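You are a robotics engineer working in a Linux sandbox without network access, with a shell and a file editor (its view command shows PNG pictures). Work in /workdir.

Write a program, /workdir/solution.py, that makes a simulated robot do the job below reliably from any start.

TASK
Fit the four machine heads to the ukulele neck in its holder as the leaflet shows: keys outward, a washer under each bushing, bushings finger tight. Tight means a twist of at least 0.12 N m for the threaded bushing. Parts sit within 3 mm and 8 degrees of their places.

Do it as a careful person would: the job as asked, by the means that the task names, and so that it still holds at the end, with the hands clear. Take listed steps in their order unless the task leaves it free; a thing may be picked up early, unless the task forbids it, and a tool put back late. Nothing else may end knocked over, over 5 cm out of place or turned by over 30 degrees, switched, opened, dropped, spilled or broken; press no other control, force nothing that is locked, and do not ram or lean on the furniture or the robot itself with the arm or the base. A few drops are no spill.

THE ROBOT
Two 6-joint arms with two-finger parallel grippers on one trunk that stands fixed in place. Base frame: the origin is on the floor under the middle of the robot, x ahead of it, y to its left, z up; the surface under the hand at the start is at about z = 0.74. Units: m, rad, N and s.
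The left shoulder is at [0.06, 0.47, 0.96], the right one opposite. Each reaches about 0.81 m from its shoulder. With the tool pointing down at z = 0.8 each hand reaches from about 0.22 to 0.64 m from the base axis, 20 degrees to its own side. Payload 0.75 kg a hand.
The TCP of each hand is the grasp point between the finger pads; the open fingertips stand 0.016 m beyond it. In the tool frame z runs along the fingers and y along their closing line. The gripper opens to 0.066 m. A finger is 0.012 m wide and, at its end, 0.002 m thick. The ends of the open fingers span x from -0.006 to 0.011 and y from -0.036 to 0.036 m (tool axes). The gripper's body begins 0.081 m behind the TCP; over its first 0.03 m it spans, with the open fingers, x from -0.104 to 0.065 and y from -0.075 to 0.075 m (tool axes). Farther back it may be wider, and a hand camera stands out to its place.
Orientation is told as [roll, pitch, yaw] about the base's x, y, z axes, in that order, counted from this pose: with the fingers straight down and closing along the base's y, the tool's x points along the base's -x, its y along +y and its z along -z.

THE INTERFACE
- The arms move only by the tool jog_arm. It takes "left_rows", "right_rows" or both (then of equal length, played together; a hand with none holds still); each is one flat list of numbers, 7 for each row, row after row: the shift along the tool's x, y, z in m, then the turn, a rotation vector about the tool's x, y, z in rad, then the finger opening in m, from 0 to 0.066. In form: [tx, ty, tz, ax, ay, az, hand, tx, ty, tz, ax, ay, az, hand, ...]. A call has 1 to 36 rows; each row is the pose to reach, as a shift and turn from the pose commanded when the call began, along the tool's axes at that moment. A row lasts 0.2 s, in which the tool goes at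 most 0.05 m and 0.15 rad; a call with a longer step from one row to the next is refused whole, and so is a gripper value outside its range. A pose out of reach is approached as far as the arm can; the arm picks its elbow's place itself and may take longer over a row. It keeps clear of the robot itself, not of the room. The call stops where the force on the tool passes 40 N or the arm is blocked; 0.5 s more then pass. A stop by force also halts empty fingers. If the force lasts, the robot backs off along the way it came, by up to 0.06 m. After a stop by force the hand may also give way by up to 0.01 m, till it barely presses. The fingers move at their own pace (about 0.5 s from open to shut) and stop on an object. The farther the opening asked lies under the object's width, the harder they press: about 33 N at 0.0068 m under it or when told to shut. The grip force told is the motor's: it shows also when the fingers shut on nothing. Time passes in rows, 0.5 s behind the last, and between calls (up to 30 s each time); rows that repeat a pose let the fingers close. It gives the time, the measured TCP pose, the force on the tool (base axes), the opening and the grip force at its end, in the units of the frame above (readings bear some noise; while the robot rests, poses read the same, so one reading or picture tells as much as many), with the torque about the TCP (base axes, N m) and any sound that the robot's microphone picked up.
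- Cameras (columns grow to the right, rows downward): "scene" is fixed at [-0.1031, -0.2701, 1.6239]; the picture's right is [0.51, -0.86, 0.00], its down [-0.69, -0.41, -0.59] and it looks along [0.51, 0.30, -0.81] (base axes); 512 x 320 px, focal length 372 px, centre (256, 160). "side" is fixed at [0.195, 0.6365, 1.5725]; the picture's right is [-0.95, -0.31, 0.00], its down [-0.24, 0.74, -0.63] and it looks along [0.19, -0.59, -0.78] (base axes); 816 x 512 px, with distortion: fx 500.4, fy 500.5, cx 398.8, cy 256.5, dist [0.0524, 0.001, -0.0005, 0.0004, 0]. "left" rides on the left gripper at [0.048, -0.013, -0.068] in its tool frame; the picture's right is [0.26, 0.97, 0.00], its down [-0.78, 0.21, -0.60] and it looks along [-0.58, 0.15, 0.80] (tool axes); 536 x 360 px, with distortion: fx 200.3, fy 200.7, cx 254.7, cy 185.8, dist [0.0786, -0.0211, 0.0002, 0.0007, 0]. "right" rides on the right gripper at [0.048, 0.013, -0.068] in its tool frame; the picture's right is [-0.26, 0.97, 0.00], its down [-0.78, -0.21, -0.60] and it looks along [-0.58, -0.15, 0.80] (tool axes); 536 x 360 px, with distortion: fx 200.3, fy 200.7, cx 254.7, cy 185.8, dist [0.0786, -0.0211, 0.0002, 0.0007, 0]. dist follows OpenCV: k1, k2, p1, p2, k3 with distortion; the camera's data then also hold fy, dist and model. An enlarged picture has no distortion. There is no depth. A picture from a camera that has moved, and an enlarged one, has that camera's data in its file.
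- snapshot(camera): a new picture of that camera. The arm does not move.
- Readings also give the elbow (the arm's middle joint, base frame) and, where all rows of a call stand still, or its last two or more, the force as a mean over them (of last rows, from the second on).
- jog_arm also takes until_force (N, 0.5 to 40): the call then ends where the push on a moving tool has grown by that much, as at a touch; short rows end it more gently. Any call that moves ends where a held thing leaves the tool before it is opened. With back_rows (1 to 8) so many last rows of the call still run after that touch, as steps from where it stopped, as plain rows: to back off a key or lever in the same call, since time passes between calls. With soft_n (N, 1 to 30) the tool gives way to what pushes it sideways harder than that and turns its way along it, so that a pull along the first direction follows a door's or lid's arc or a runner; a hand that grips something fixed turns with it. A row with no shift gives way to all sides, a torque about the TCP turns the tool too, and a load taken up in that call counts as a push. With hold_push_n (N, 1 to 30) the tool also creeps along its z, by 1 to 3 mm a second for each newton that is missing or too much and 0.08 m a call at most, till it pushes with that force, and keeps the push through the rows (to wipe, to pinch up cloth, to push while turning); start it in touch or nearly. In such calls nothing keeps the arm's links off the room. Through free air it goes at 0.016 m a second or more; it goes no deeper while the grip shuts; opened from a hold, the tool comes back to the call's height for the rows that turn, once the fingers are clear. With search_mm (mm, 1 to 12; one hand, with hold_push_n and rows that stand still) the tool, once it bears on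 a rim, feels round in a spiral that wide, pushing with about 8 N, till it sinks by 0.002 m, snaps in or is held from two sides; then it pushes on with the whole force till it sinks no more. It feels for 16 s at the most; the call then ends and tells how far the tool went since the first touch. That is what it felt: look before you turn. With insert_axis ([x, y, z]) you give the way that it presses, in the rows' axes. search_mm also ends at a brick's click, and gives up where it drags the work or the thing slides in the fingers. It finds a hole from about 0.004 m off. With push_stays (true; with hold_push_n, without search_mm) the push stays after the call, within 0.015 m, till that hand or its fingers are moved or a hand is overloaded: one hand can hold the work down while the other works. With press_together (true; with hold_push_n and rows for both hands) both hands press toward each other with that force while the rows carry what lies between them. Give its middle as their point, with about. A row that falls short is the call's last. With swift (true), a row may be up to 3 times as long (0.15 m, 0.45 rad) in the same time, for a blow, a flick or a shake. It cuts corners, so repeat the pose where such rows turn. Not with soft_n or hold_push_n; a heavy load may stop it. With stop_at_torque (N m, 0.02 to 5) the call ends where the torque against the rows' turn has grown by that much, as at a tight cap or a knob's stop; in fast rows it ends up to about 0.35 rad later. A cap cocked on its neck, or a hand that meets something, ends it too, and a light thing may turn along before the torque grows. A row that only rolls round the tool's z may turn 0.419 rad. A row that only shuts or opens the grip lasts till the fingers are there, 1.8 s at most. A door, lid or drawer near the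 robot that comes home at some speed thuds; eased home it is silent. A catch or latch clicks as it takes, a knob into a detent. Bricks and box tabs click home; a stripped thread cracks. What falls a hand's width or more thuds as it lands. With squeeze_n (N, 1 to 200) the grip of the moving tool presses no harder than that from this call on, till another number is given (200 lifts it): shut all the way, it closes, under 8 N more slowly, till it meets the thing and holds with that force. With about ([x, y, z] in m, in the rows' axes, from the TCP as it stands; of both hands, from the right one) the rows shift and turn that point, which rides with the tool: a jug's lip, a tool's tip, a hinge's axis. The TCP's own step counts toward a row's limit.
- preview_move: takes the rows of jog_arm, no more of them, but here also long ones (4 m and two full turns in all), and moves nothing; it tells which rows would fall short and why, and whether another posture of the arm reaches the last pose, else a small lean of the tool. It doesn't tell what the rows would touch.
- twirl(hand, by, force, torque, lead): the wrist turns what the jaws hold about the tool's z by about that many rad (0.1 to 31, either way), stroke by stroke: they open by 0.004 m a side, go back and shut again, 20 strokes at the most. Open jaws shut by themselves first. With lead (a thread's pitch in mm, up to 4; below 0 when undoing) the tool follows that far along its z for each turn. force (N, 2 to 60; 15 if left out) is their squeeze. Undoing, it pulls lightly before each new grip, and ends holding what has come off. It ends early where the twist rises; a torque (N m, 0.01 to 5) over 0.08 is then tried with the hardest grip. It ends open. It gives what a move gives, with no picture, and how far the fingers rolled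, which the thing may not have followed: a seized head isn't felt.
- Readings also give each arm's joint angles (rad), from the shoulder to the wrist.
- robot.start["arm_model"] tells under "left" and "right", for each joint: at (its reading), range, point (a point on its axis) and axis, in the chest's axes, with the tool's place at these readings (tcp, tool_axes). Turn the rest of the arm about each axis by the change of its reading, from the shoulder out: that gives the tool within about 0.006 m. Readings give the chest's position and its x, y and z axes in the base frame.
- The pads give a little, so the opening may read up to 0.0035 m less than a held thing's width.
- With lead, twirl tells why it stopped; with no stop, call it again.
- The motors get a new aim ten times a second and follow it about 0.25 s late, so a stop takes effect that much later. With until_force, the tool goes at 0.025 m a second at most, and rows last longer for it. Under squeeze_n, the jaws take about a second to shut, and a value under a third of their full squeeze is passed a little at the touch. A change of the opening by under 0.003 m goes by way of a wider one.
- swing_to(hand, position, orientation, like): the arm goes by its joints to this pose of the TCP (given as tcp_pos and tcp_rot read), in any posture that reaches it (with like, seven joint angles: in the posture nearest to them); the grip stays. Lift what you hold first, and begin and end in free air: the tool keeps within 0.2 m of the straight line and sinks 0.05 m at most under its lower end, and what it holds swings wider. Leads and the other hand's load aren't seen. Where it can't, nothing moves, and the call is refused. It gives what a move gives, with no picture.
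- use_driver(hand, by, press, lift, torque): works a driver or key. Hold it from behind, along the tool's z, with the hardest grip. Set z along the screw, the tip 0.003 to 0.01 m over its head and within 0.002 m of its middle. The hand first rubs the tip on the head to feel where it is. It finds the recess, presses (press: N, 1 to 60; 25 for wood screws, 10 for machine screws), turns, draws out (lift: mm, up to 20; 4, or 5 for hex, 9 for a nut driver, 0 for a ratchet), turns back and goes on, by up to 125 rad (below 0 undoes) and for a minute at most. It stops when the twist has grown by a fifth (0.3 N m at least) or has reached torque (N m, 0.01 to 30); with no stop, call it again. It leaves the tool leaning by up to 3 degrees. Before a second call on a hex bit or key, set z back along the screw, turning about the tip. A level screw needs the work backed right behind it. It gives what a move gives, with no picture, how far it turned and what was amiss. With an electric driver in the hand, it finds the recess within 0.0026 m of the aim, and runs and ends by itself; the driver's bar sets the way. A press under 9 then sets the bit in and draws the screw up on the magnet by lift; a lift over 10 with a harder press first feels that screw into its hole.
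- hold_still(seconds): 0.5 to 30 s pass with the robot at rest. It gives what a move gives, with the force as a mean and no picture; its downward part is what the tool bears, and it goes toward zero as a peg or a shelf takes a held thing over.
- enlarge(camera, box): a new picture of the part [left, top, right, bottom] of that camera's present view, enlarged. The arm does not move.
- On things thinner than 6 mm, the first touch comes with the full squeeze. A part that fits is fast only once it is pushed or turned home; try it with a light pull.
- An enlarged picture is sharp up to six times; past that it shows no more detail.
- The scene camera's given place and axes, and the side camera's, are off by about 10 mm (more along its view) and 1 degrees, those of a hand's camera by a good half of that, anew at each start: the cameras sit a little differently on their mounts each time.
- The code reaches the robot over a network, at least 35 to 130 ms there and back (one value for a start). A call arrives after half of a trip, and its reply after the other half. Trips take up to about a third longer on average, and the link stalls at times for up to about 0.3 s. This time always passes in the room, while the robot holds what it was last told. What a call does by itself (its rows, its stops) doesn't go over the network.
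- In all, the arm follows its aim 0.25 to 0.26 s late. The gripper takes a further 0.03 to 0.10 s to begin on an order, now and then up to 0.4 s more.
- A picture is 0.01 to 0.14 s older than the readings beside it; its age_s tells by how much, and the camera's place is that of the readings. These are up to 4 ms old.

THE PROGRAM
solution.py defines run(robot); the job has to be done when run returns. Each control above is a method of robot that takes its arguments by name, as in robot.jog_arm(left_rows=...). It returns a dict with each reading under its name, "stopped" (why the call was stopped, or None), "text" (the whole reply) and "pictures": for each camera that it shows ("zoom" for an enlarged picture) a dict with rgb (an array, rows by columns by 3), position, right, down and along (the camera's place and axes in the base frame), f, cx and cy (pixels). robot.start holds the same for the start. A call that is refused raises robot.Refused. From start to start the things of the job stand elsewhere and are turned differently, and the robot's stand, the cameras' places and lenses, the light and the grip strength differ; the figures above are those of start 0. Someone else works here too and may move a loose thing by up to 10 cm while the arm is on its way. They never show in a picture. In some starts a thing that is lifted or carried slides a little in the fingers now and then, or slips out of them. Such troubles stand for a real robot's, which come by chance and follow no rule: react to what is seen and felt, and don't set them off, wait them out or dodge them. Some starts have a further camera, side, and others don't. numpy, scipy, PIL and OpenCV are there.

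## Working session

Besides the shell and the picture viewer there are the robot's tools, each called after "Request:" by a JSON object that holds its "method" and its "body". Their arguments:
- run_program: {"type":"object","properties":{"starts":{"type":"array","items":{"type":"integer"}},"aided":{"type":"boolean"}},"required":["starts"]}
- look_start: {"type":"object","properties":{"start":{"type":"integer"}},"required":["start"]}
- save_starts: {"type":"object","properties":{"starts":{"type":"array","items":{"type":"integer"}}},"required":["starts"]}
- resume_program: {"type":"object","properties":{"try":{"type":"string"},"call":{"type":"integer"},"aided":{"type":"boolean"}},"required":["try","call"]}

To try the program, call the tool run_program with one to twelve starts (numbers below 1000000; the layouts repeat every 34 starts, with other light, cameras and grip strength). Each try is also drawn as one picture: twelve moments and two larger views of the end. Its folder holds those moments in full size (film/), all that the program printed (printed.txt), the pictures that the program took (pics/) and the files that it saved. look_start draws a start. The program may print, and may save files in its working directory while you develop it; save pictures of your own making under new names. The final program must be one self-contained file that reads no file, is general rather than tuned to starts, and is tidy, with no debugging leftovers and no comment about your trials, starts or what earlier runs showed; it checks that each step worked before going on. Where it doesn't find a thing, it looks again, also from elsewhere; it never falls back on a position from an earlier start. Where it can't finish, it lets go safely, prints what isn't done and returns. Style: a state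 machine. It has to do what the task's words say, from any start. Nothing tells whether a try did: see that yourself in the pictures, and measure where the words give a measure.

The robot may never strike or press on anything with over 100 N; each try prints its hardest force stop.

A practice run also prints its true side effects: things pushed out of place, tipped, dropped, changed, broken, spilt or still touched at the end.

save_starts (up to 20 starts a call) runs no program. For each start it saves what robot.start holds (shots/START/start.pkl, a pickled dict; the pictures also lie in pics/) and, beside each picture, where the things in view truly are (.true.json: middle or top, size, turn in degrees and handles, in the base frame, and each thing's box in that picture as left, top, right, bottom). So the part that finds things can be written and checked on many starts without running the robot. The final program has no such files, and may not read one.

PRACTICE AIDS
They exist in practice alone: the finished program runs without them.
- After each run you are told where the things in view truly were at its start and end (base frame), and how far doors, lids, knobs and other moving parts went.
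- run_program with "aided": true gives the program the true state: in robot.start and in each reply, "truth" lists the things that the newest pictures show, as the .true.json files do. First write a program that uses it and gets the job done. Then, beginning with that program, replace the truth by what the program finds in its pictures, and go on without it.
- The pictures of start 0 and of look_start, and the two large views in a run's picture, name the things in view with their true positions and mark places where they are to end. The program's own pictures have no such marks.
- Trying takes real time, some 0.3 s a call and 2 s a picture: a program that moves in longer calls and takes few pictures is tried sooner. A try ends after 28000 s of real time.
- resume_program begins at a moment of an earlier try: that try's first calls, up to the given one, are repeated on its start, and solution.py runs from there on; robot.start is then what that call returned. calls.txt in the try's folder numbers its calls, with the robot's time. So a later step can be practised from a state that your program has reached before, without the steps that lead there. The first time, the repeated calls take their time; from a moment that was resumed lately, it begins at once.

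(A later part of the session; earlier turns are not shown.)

```bash
cd /workdir && cat src/p4_arm.py
```

```text
# ---------------------------------------------------------------------------------------------
# Arms
# ---------------------------------------------------------------------------------------------

JOINTS = [0, 1, 3, 4, 5, 6]
DOWN = np.diag([-1.0, 1.0, -1.0])
WIDE = 0.066
REACH = 0.594
# How far friction makes each joint trail its command.
TRAIL = np.array([1.8, 14.0, 6.0, 2.5, 3.0, 3.0]) * 1e-3


class Setback(Exception):
    """A step did not work out; the job goes on from what it then finds."""


def attitude(yaw, tilt=0.0):
    """The tool's axes with the closing line level and the fingers tilted away from the camera."""
    return turn(Z * yaw) @ turn(-Y * tilt) @ DOWN


class Chain:
    """The kinematics of one arm: its joints' axes and its tool's pose at the readings zero."""

    def __init__(self, zero, points, axes, tool):
        self.zero, self.points, self.axes, self.tool = zero, points, axes, tool
        self.skew = np.cross(np.eye(3), axes[:, None])
        self.shoulder, self.hand = points[1], norm(tool[:3, 3] - points[4])

    def forward(self, q):
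        """The tool's pose, and its Jacobian in base axes."""
        angle = (q - self.zero)[:, None, None]
        links = np.tile(np.eye(4), (6, 1, 1))
        links[:, :3, :3] += np.sin(angle) * self.skew + (1 - np.cos(angle)) * self.skew @ self.skew
        links[:, :3, 3] = self.points - np.einsum("nij,nj->ni", links[:, :3, :3], self.points)
        for i in range(1, 6):
            links[i] = links[i - 1] @ links[i]
        M = links[5] @ self.tool
        axes = np.einsum("nij,nj->ni", links[:, :3, :3], self.axes)
        points = np.einsum("nij,nj->ni", links[:, :3, :3], self.points) + links[:, :3, 3]
        return M, np.hstack([np.cross(axes, M[:3, 3] - points), axes]).T

    def error(self, q, goal):
        M, J = self.forward(q)
        return np.r_[goal[:3, 3] - M[:3, 3], turn_vector(goal[:3, :3] @ M[:3, :3].T)], J

    def solve(self, goal, q):
        for _ in range(20):
            error, J = self.error(q, goal)
            step = np.linalg.solve(J.T @ J + 1e-6 * np.eye(6), J.T @ error)
            q = q + step * min(1.0, 0.3 / (abs(step).max() + 1e-9))
            q[2] = max(q[2], 0.3)
            if abs(step).max() < 1e-4:
                break
        return q


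class Model:
    """Where an arm's tool and camera truly are at given readings.

    The errors are six joint offsets, four sags under gravity, the camera's mount and each joint's seat.
    """

    SPREAD = np.r_[np.array([1, 1, 1, 3, 3, 3]) * DEG, [1 * DEG] * 4, [6 * MM] * 3, [0.6 * DEG] * 3,
                   [0.5 * MM] * 3, [0.5 * DEG] * 3, ([0.5 * MM] * 3 + [0.15 * DEG] * 3) * 5]

    def __init__(self, chain, mount, errors):
        self.offsets, self.sags, self.eye = errors[:6], np.r_[0, errors[6:10], 0], mount @ nudge(errors[10:16])
        M, points, axes = np.eye(4), [], []
        for point, axis, seat in zip(chain.points, chain.axes, errors[16:].reshape(6, 6)):
            M = M @ pose(point) @ nudge(seat) @ pose(-point)
            points.append(carry(M, point))
            axes.append(M[:3, :3] @ axis)
        self.chain = Chain(chain.zero, np.array(points), np.array(axes), M @ chain.tool)

    def bend(self, q):
        """What the links' true angles have beyond the readings q."""
        return self.offsets + self.sags * self.chain.forward(q)[1][2]

    def forward(self, q):
        return self.chain.forward(q + self.bend(q))

    def solve(self, goal, near):
        bend = self.bend(near)
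        links = self.chain.solve(goal, near + bend)
        return links - self.bend(links - bend)


class Arm:
    """One arm, driven in true poses: it makes up for its model's errors and its joints' friction."""

    def __init__(self, robot, side):
        start = robot.start
        self.robot, self.side, self.sign = robot, side, 1 if side == "left" else -1
        chest, told = pose(start["chest position"], np.array(start["chest axes"]).T), start["arm_model"][side]
        zero, points, axes = (np.array(told[name])[JOINTS] for name in ("at", "point", "axis"))
        self.chain = Chain(zero, carry(chest, points), unit(axes) @ chest[:3, :3].T,
                           chest @ squared(told["tcp"], told["tool_axes"]))
        self.read(start)
        self.command, self.lead, self.opening = self.q.copy(), np.zeros(6), min(self.gap, WIDE)
        self.part = self.held = self.picked_at = None
        self.lens = start["pictures"][side]
        self.mount = inverse(self.chain.forward(self.q)[0]) @ camera_pose(self.lens)
        self.model = Model(self.chain, self.mount, 0 * Model.SPREAD)

    def read(self, reply):
        """Takes in the joint readings, sharpened by the finer reading of the tool's place."""
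        roll, pitch, yaw = reply[self.side + "_tcp_rot"]
        R = turn(Z * yaw) @ turn(Y * pitch) @ turn(X * roll) @ DOWN
        self.q = np.array(reply[self.side + "_joint angles"])[JOINTS]
        self.gap = reply[self.side + "_finger_gap"]
        error, J = self.chain.error(self.q, pose(reply[self.side + "_tcp_pos"], R))
        weighted = J.T * np.array([100, 100, 100, 1, 1, 1])
        self.q = self.q + np.linalg.solve(weighted @ J + 0.2 * np.eye(6), weighted @ error)

    @property
    def tool(self):
        return self.model.forward(self.q)[0]

    @property
    def load(self):
        """The pose of the part that the hand holds."""
        return self.tool @ self.held

    @property
    def eye(self):
        """The camera's pose in the tool frame."""
        return self.model.eye

    def wrist(self, tool):
        """The wrist's middle, from the shoulder."""
        return tool[..., :3, 3] - self.chain.hand * tool[..., :3, 2] - self.chain.shoulder

    def twist(self, tool):
        """The tool's yaw about its own axis, counted from the arm's bearing."""
        upright = swing(tool[:3, 2], -Z) @ tool[:3, :3]
        return wrap(heading(-upright[:, 0]) - heading(self.wrist(tool)))

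    def reaches(self, tools, margin=0.0):
        """Which of these tool poses the arm takes well away from its limits."""
        wrist = self.wrist(tools)
        span = norm(wrist)
        out = unit(wrist * [1, 1, 0])
        slope = np.arcsin(wrist[..., 2] / span) - np.arccos(np.minimum(span / 0.606, 1))
        forearm = out * np.cos(slope)[..., None] + Z * np.sin(slope)[..., None]
        across = np.cross(Z, out)
        under = np.cross(across, forearm)
        fingers = tools[..., :3, 2]
        bent = (fingers * under).sum(-1)
        rolled = np.arctan2((fingers * across).sum(-1), bent)
        pitch_axis = unit(np.cross(forearm, fingers))
        return ((span < REACH - margin) & (span > 0.2) & (bent > 0.33) & (abs(rolled) < 1.1)
                & ((fingers * forearm).sum(-1) > -0.45)
                & ((tools[..., :3, 1] * pitch_axis).sum(-1) > np.cos(2.8 - 20 * margin)))

    def call(self, control, **options):
        try:
            reply = getattr(self.robot, control)(**options)
        except self.robot.Refused as refusal:
            raise Setback(str(refusal)) from refusal
        self.read(reply)
        return reply

    def drive(self, joints, openings=None, learn=1.0, **options):
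        """Runs through a list of joint readings.

        learn is the share of the final miss that later moves make up for; in touch it must be 0.
        """
        if openings is None:
            openings = [self.opening] * len(joints)
        before, aims = self.command - self.lead, []
        for q in joints:
            moves = abs(q - before) > 2e-4
            self.lead = np.where(moves, np.sign(q - before) * TRAIL, self.lead)
            before = np.where(moves, q, before)
            aims.append(before + self.lead)
        self.send(aims, openings, **options)
        self.command = self.command + learn * (self.q + self.lead - self.command)

    def send(self, aims, openings, **options):
        """Sends a list of joint commands as they are, but for splitting long steps and long lists."""
        pending = list(zip(aims, openings))
        while pending:
            origin = self.chain.forward(self.command)[0]
            last, before, rows = self.command, origin, []
            while pending and len(rows) < 36 and norm(six(inverse(origin) @ before)[3:]) < 2.6:
                aim, opening = pending[0]
                M = self.chain.forward(aim)[0]
                step = six(inverse(before) @ M)
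                if norm(step[:3]) > 0.048 or norm(step[3:]) > 0.142:
                    pending.insert(0, ((last + aim) / 2, opening))
                    continue
                rows.append([*six(inverse(origin) @ M), opening])
                last, before = pending.pop(0)[0], M
            reply = self.call("jog_arm", **{self.side + "_rows": np.ravel(rows).tolist()}, **options)
            self.command, self.opening = last, rows[-1][6]
            short = re.findall(r"short by ([\d.]+) m", reply["text"])
            if reply["stopped"] or max(map(float, short), default=0) > 3 * MM:
                self.command, self.lead = self.q.copy(), np.zeros(6)
                raise Setback(reply["stopped"] or f"the {self.side} arm fell short")

    def line(self, a, b, pace):
        """Poses from a to b, with the wrist in reach and the last joint away from its ends."""
        twists = self.twist(a), self.twist(b)
        spin = twists[1] + heading(self.wrist(b)) - twists[0] - heading(self.wrist(a))
        swung = norm(b[:3, 2] - a[:3, 2])
        steps = int(np.ceil(max(norm(b[:3, 3] - a[:3, 3]) / pace, np.hypot(spin, swung) / 0.115, 1)))
        upright = swing(a[:3, 2], -Z) @ a[:3, :3]
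        for t in np.arange(1, steps) / steps:
            R = swing(-Z, unit(a[:3, 2] * (1 - t) + b[:3, 2] * t)) @ turn(Z * spin * t) @ upright
            yield self.within_reach(pose(a[:3, 3] * (1 - t) + b[:3, 3] * t, R))
        yield b

    def within_reach(self, tool):
        wrist = self.wrist(tool)
        return shifted(tool, -unit(wrist * [1, 1, 0]) * max(0.0, norm(wrist) - 0.6))

    def path(self, goals, pace):
        joints, here = [self.q], self.tool
        for goal in goals:
            for M in self.line(here, goal, pace):
                joints.append(self.model.solve(M, joints[-1]))
                if norm(six(inverse(M) @ self.model.forward(joints[-1])[0])) > 0.01:
                    raise Setback(f"the way is out of the {self.side} arm's reach")
            here = goal
        return joints[1:]

    def move(self, *goals, pace=0.04, opening=None, **options):
        joints = self.path(goals, pace)
        joints.append(joints[-1])
        self.drive(joints, [self.opening if opening is None else opening] * len(joints), **options)

    def levers(self, point):
        """The Jacobian of a point of the tool frame."""
        tool, J = self.model.forward(self.q)
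        J[:3] += np.cross(J[3:].T, tool[:3, :3] @ point).T
        return J

    def wrist_step(self, J, shift):
        """The joint changes by which the wrist, which has the least friction, makes a level shift."""
        return np.r_[0, 0, 0, np.linalg.solve(J[[0, 1, 5], 3:], np.r_[shift[:2], 0])]

    def sink(self, point, depth):
        """Lowers a point of the tool frame, mainly by the shoulder; what it meets, it presses lightly."""
        J, joints = self.levers(point), [1, 3, 4, 5]
        step = np.zeros(6)
        step[joints] = np.linalg.solve(J[[0, 1, 2, 5]][:, joints], [0, 0, -depth, 0])
        shares = [*np.linspace(0, 1, int(depth / (2.5 * MM)) + 2)[1:], 1, 1]
        self.drive([self.command - self.lead + step * share for share in shares], learn=0)

    def hover(self, target, point, within, height=1.5 * MM, tries=14):
        """Corrects the hand at rest until a point of the tool frame is at the target; tells if it is."""
        made_up = np.zeros(3)
        for attempt in range(tries + 1):
            miss = target - carry(self.tool, point)
            log('  hover', miss * -1000)  #dev
            there = norm(miss[:2]) < within * (1 + attempt / tries) and abs(miss[2]) < height
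            if there or attempt == tries:
                return there
            made_up += miss
            if norm(made_up) > 0.02 + norm(miss):
                raise Setback(f"something holds the {self.side} hand back")
            if norm(miss[:2]) > 3 * MM:
                self.move(shifted(self.tool, miss))
                continue
            J = self.levers(point)
            step = self.wrist_step(J, miss * (0.8 if norm(miss[:2]) > 1.5 * MM else 0.5))
            aims = []
            if abs(miss[2]) > 0.8 * height:
                rise = np.eye(6)[1] * 0.8 * miss[2] / J[2, 1]
                step += rise - self.wrist_step(J, J @ rise)
                aims = [self.command - self.lead + step + np.eye(6)[1] * np.sign(step[1]) * TRAIL] * 3
            aims.append(self.command - self.lead + step)
            self.lead = np.zeros(6)
            self.send(aims, [self.opening] * len(aims))

    def grip(self, opening, **options):
        """Sets the fingers and waits for them."""
        self.send([self.command] * 2, [opening] * 2, **options)

    def lift(self, by, pace=0.01):
        self.move(self.within_reach(shifted(self.tool, Z * by)), pace=pace)

    def pixel(self, points):
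        """Where points of the base frame lie in the camera's plain picture."""
        P = carry(inverse(self.tool @ self.eye), points)
        ray = P[..., :2] / np.maximum(P[..., 2:], 0.01)
        stretch = 1 + self.lens.get("dist", [0])[0] * np.minimum((ray ** 2).sum(-1, keepdims=True), 1)
        return self.lens["f"] * ray * stretch + [self.lens["cx"], self.lens["cy"]]

    def look(self, points=None):
        """A picture, enlarged round these points if there are any."""
        size = np.array(self.lens["rgb"].shape[1::-1], float)
        low, high = np.zeros(2), size
        if points is not None:
            pixels = np.clip(self.pixel(points), 0, size)
            half = size / 2 * np.clip((np.ptp(pixels, axis=0) / size).max(), 1 / 6, 1)
            middle = np.clip((pixels.min(0) + pixels.max(0)) / 2, half, size - half)
            low, high = middle - half, middle + half
        reply = self.robot.enlarge(camera=self.side, box=[int(round(v)) for v in (*low, *high)])
        fingers = hand_solids(self.gap + 2.5 * MM * (self.part is not None))
        return View(reply["pictures"]["zoom"], self.tool @ self.eye, [(fingers, self.tool)])
```

```bash
cd /workdir && cat src/p5_bench.py src/p6_parts.py
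```

```text
# ---------------------------------------------------------------------------------------------
# The room that the hands move in
# ---------------------------------------------------------------------------------------------


def lattice(solid, step):
    """Points all over a four-sided solid."""
    def between(a, b):
        count = int(np.ceil(norm(b - a).max() / step)) + 1
        return np.linspace(a, b, count)
    layers = between(solid.lower, solid.upper)
    return np.vstack([between(between(a, b), between(d, c)).reshape(-1, 3) for a, b, c, d in layers])


@functools.lru_cache(32)
def hand_points(gap):
    """The fingertips, finely, and the rest of the hand up to the wrist, coarsely."""
    fingers = hand_solids(gap)
    tips = np.vstack([lattice(solid, 5 * MM) for solid in fingers[::2]])
    rest = np.vstack([lattice(solid, 24 * MM) for solid in PALM + fingers[1::2]])
    return tips, rest[rest[:, 2] < -20 * MM]


class Terrain:
    """A height map of what stands on the table."""

    LOW, GRAIN, SIZE = np.array([-0.2, -0.8]), 2 * MM, (600, 800)

    def __init__(self, table, things):
        heights = np.full(self.SIZE, table, np.float32)
        blocks = sorted((carry(M, solid.corners) for solids, M in things for solid in solids),
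                        key=lambda corners: corners[:, 2].max())
        for corners in blocks:
            squares = np.round((corners[:, :2] - self.LOW)[:, ::-1] / self.GRAIN * 16).astype(np.int32)
            cv2.fillConvexPoly(heights, cv2.convexHull(squares), max(table, float(corners[:, 2].max())), shift=4)
        self.table, self.heights = table, heights
        self.fine, self.medium, self.coarse = (
            cv2.dilate(heights, cv2.getStructuringElement(cv2.MORPH_ELLIPSE, (n, n))) for n in (3, 7, 15))

    def above(self, points, heights):
        squares = np.round((points[..., :2] - self.LOW) / self.GRAIN).astype(int)
        squares = np.clip(squares, 0, np.array(self.SIZE) - 1)
        return points[..., 2] - heights[squares[..., 0], squares[..., 1]]

    def room(self, poses, points, heights=None):
        """For each pose, how far it may sink before one of its points meets something."""
        placed = points @ np.swapaxes(poses[..., :3, :3], -1, -2) + poses[..., None, :3, 3]
        return self.above(placed, self.coarse if heights is None else heights).min(-1)

    def hand_room(self, tools, gap, heights=None):
        tips, rest = hand_points(round(gap, 3))
        return np.minimum(self.room(tools, tips, heights), self.room(tools, rest, heights) - 6 * MM)


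def route(arm, goal, terrain, load=None, margin=12 * MM):
    """Tool poses that lead up, across and down to the goal, no higher than they need be."""
    start, routes = arm.tool, []
    for back in (0.0, 0.08, 0.16):
        line = np.array([start, *arm.line(start, goal, 15 * MM)])
        steps = np.arange(len(line))
        line[:, 0, 3] -= back * np.sin(np.pi * steps / steps[-1])
        for _ in range(3):
            room = terrain.hand_room(line, arm.opening)
            if load is not None:
                room = np.minimum(room, terrain.room(line, load))
            needed = line[:, 2, 3] + np.maximum(margin - room, 0)
            slack = 8 * MM * np.maximum(abs(steps - steps[:, None]) - 2, 0)
            line[:, 2, 3] = np.maximum(line[:, 2, 3], (np.where(room < margin, needed, 0) - slack).max(1))
            line = np.array([arm.within_reach(M) for M in line])
        routes.append((line[:, 2, 3].max() + back / 2, line))
        if line[:, 2, 3].max() < max(start[2, 3], goal[2, 3]) + 0.08:
            break
    line = min(routes, key=lambda pair: pair[0])[1]
    across = [line[0]]
    for M, after in zip(line[1:-1], line[2:]):
        step = six(inverse(across[-1]) @ after)
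        if norm(step[:3]) > 0.04 or norm(step[3:]) > 0.115:
            across.append(M)
    return [line[0], *across, line[-1], line[-1], goal]


def vantage(arm, point, distance, yaw, tilt, off=22 * DEG):
    """The tool pose whose camera has the point at that distance, that far off the fingers' line."""
    R, eye = attitude(yaw, tilt), arm.eye[:3, 3]
    sight = unit([-np.sin(off), -eye[1] / 0.12, np.cos(off)])
    return pose(point - R @ (eye + distance * sight), R)


def varied(arm, tools, count):
    """The most central of some tool poses, and then those that differ most, in a handy order."""
    if not len(tools):
        return []
    traits = np.c_[tools[:, :3, 3] * 8, tools[:, :3, 2] * 3, [arm.twist(M) * 0.6 for M in tools]]
    chosen = [norm(traits - traits.mean(0)).argmin()]
    while len(chosen) < min(count, len(tools)):
        chosen.append(norm(traits[:, None] - traits[chosen]).min(1).argmax())
    return list(tools[chosen[:1] + sorted(chosen[1:], key=lambda i: traits[i, -1])])


class Calibration:
    """Finds both arms' errors and the holder's pose from sightings of the holder and of the fingers."""

    def __init__(self, arms, holder):
        self.arms, self.sightings, self.pads = arms, ([], []), ([], [])
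        self.spread = np.r_[0.05, 0.05, 4 * MM, 0.3, Model.SPREAD, Model.SPREAD]
        self.first = np.r_[holder[:3, 3], heading(holder[:, 0]), 0 * self.spread[4:]]
        self.values, self.own = self.first, np.arange(4, len(self.first)).reshape(2, -1)

    @property
    def holder(self):
        return level(self.values[:3], self.values[3])

    def model(self, k, values):
        return Model(self.arms[k].chain, self.arms[k].mount, values[self.own[k]])

    def add(self, arm, view, fit):
        k, axes = self.arms.index(arm), np.kron(np.eye(2), view.camera[:3, :3])
        doubt = np.linalg.inv(axes.T @ fit.information @ axes + np.eye(6))
        doubt += np.diag([0.1 * MM] * 3 + [0.04 * DEG] * 3) ** 2
        whiten = np.linalg.inv(np.linalg.cholesky(doubt))
        self.sightings[k].append((arm.q.copy(), inverse(view.camera) @ fit.pose, whiten))
        self.improve()

    def add_fingers(self, arm, views):
        """Fits the open fingers in the arm's views, which all show them from the same place."""
        for view in views:
            view.camera, view.blockers = arm.eye, []
        fit = Fit(views, Shape(hand_solids(arm.gap)[::2], step=0.7), np.eye(4), [2 * MM] * 3 + [0.2 * DEG] * 3,
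                  [3, 3, 2.5, 2, 1.5, 1, 0.7, 0.5, 0.4])
        log('fingers', round(fit.quality, 2), round(fit.length, 2), (carry(fit.pose, PAD) - PAD) * 1000)  #dev
        if fit.quality > 0.35:
            self.pads[self.arms.index(arm)].append(carry(inverse(arm.eye) @ fit.pose, PAD))
            self.improve()

    def misses(self, k, values):
        model, holder, misses = self.model(k, values), level(values[:3], values[3]), []
        for q, seen, whiten in self.sightings[k]:
            expected = inverse(model.forward(q)[0] @ model.eye) @ holder
            misses.append(whiten @ np.r_[(expected - seen)[:3, 3], turn_vector(expected[:3, :3] @ seen[:3, :3].T)])
        misses += [np.r_[(carry(model.eye, pad) - PAD) / (0.1 * MM), 0, 0, 0] for pad in self.pads[k]]
        return np.reshape(misses, (-1, 6))

    def improve(self):
        for wary in (False, False, True):
            self.step(wary)
        for k, arm in enumerate(self.arms):
            arm.model = self.model(k, self.values)

    def step(self, wary):
        """One step of least squares; a wary one gives little weight to sightings that don't agree."""
        H = np.diag(1 / self.spread ** 2)
        g = H @ (self.values - self.first)
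        for k in range(2):
            misses = self.misses(k, self.values)
            J = np.zeros((misses.size, len(H)))
            for i in (0, 1, 2, 3, *self.own[k]):
                J[:, i] = (self.misses(k, self.values + 1e-6 * np.eye(len(H))[i]) - misses).ravel() / 1e-6
            weighted = J.T / np.repeat(1 + wary * (misses ** 2).sum(1) / 36, 6)
            H, g = H + weighted @ J, g + weighted @ misses.ravel()
        self.values = self.values - np.linalg.solve(H, g)
# ---------------------------------------------------------------------------------------------
# Parts, and the choice of grasps that gets them to their places
# ---------------------------------------------------------------------------------------------


def grasp(point, yaw, tilt, depth):
    """The tool pose that has a point between the pads' middles, that far behind their ends."""
    R = attitude(yaw, tilt)
    return pose(np.array(point) * MM - R @ np.array([3.5, 0, 16 - depth]) * MM, R)


def grasps(holds, yaws, tilts):
    """Tool poses in a part's frame, with their costs. A hold is a point, a depth and a cost; a yaw has a cost too."""
    choices = list(itertools.product(holds, yaws.items(), tilts))
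    return (np.array([grasp(point, yaw * DEG, tilt * DEG, depth) for (point, depth, _), (yaw, _), tilt in choices]),
            np.array([hold[2] + yaw[1] for hold, yaw, _ in choices], float))


def resting(shape, down):
    """The pose of a shape that lies on the origin with that direction of its own downward."""
    R = swing(unit(down), -Z) if down[2] < 0.99 else turn(X * np.pi)
    return pose(-Z * (shape.corners @ R[2]).min(), R)


class Kind:
    """A sort of loose thing and how it is recognised.

    downs are its directions that may face the table, period is the turn after which it looks the same,
    grain is the fineness of the search for it and least the merit that a fit of it must have.
    """

    def __init__(self, name, count, shape, downs, period, grain, least, outline=None):
        self.name, self.count, self.shape, self.outline = name, count, shape, outline or shape
        self.period, self.grain, self.least, self.small = period * DEG, grain * MM, least, shape.size < 0.05
        self.rests = [resting(shape, down) for down in downs]
        step = min((4 if self.small else 2.4) * self.grain / shape.size, 15 * DEG)
        self.lies = [spun(rest, np.arange(0, self.period if abs(rest[2, 2]) > 0.99 else 2 * np.pi, step))
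                     for rest in self.rests]

    def fit(self, view, guess):
        """The fit of a thing that lies about there."""
        pixel = norm(carry(guess, self.shape.middle) - view.camera[:3, 3]) / view.f
        reaches = np.maximum(np.array([3, 2.5, 2, 1.5, 1, 0.7, 0.7]) * self.grain, 2 * pixel) / MM
        fit = Fit([view], self.shape, guess, [3 * self.grain] * 2 + [0.5 * MM, 0.004, 0.004, 0.15], reaches)
        fit.kind, fit.evidence = self, (fit.merit - 0.25) * fit.length
        return fit

    def like(self, M, other):
        """Of the poses that look the same as M, the one most like another."""
        angle = heading(M[:3, :3].T @ other[:3, 0])
        return M @ level((0, 0, 0), angle - wrap(angle, self.period))


class Fitting(Kind):
    """A sort of part: also how it is gripped, and its heights in the holder when seated and when it enters."""

    def __init__(self, *looks, width, grips, seat, entry):
        super().__init__(*looks)
        self.width, self.opening = width * MM, min((width + 15) * MM, WIDE)
        self.grasps, self.costs = grips
        self.seat, self.entry = seat * MM, (entry - seat) * MM


ANY_YAW = dict.fromkeys(range(0, 360, 10), 0)
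BOARDS = Kind("washer board", 1, BOARD, [-Z], 360, 2.5, 0.45, Shape(BOARD.solids[:1], step=3))
HEADS = Fitting("machine head", 4, HEAD, [-Z, Y, -Y, -X, (0.668, 0, 0.744)], 360, 1.0, 0.36,
                width=9.9, seat=PLATE, entry=NEST, grips=grasps([((0, 0, 36), 8, 0)], ANY_YAW, range(-70, 71, 10)))
NECKS = Fitting("neck", 1, NECK, [-Z], 360, 2.5, 0.5, width=48, seat=PLATE + BODY, entry=PLATE + POST,
                grips=grasps([((-157, 0, 15), 9, 0), ((-142, 0, 15), 9, 0.7), ((-172, 0, 15), 9, 0.7)],
                             {0: 0, 180: 0}, range(-30, 31, 5)))
WASHERS = Fitting("washer", 4, WASHER, [-Z], 10, 0.7, 0.6, width=21, seat=PLATE + BODY + HEADSTOCK, entry=PLATE + POST,
                  grips=grasps([((0, 0, 0.8), 2.5, 0), ((0, 0, 0.8), 0.3, 3)], ANY_YAW, range(-45, 46, 5)))
BUSHINGS = Fitting("bushing", 4, BUSHING, [-Z, Z, Y], 60, 0.7, 0.42, width=17,
                   seat=PLATE + BODY + HEADSTOCK + WASHER_TOP - BARREL, entry=PLATE + POST,
                   grips=grasps([((0, 0, 10.2), 4, 0), ((0, 0, 6), 4, 1.5)],
                                {yaw: yaw % 60 / 20 for yaw in range(0, 360, 30)}, range(-180, 180, 5)))
FITTINGS = HEADS, NECKS, WASHERS, BUSHINGS


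class Part:
    """A thing with its pose; once it is fitted, post is the number of its post."""

    def __init__(self, kind, M, post=None):
        self.kind, self.pose, self.post, self.tight = kind, M, post, False

    @property
    def body(self):
        return self.kind.shape.solids, self.pose

    @property
    def middle(self):
        return carry(self.pose, self.kind.shape.middle)


def effort(arm, tools, gaps, terrain, slack=0.0):
    """How awkward each of these tool poses is; infinite where it can't be taken."""
    cost = np.full(tools.shape[:-2], np.inf)
    upright = (tools[..., 2, 2] < -np.cos(56 * DEG + 20 * slack)) & (abs(tools[..., 2, 1]) < np.sin(12 * DEG))
    keys = np.round(tools[upright].reshape(-1, 16) @ np.sqrt(np.arange(16.0) + np.pi), 7)
    _, first, same = np.unique(keys, return_index=True, return_inverse=True)
    tools, costs = tools[upright][first], np.full(len(first), np.inf)
    fit = arm.reaches(tools, 3 * MM - slack) & arm.reaches(shifted(tools, Z * 0.04), 3 * MM - slack)
    for gap in gaps:
        fit[fit] = terrain.hand_room(tools[fit], gap, terrain.fine) > -slack / 2
    tools = tools[fit]
    costs[fit] = ((np.arccos(-tools[:, 2, 2].clip(-1, 1)) / (30 * DEG)) ** 2 + 10 * abs(tools[:, 2, 1])
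                  + np.maximum(norm(arm.wrist(shifted(tools, Z * 0.02))) - 0.56, 0) / 0.03
                  + 0.3 * (1 + (tools[:, :3, 0] * unit(arm.wrist(tools))).sum(1))
                  + 1.5 * (terrain.hand_room(tools, max(gaps), terrain.medium) < 0))
    cost[upright] = costs[same]
    return cost


Move = collections.namedtuple("Move", "cost part arm grip goal post")


class Planner:
    """Finds the cheapest next move of a kind of part, on its way to a post.

    Where no grasp suits both ends, the part goes by way of stops, where it is put down and gripped anew.
    """

    def __init__(self, arms, kind, whim):
        self.arms, self.kind, self.grasps = arms, kind, kind.grasps
        self.costs = kind.costs + whim * np.random.default_rng(whim).random((2, len(kind.costs))) / 2
        self.holding = next((arm for arm in arms if arm.part), None)

    def efforts(self, poses, terrain):
        """The effort at each of a part's poses, for each arm and each grasp; the last is the one that is held."""
        poses, gaps = np.array(poses)[:, None], (self.kind.opening, self.kind.width)
        efforts = np.full((len(poses), 2, len(self.grasps) + 1), np.inf)
        for k, arm in enumerate(self.arms):
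            efforts[:, k, :-1] = effort(arm, poses @ self.grasps, gaps, terrain) + self.costs[k]
            if arm is self.holding:
                efforts[:, k, -1:] = effort(arm, poses @ inverse(arm.held), gaps, terrain, 6 * MM)
        return efforts

    def start(self, part, terrain):
        if not self.holding:
            return self.efforts([part.pose], terrain)[0]
        efforts = np.full((2, len(self.grasps) + 1), np.inf)
        efforts[self.arms.index(self.holding), -1] = 0
        return efforts

    def best(self, starts, goals, post, onward):
        """The best move of one of the parts to one of the goals, from where the rest of the way costs onward."""
        moves = []
        for part, start in starts.items():
            total = start + onward
            goal, arm, grip = np.unravel_index(total.argmin(), total.shape)
            moves.append(Move(total.min(), part, self.arms[arm], self.grasps[grip % len(self.grasps)], goals[goal], post))
        return min(moves, key=lambda move: move.cost)

    def detour(self, starts, stops, between, final):
        """The best move to a stop, given the efforts there and at the final goals."""
        onward = final.min(0)
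        for _ in range(4):
            by_stop = between + 4 + (between + onward).min((1, 2), keepdims=True)
            onward = np.minimum(onward, by_stop.min(0))
        return self.best(starts, stops, None, by_stop)
```

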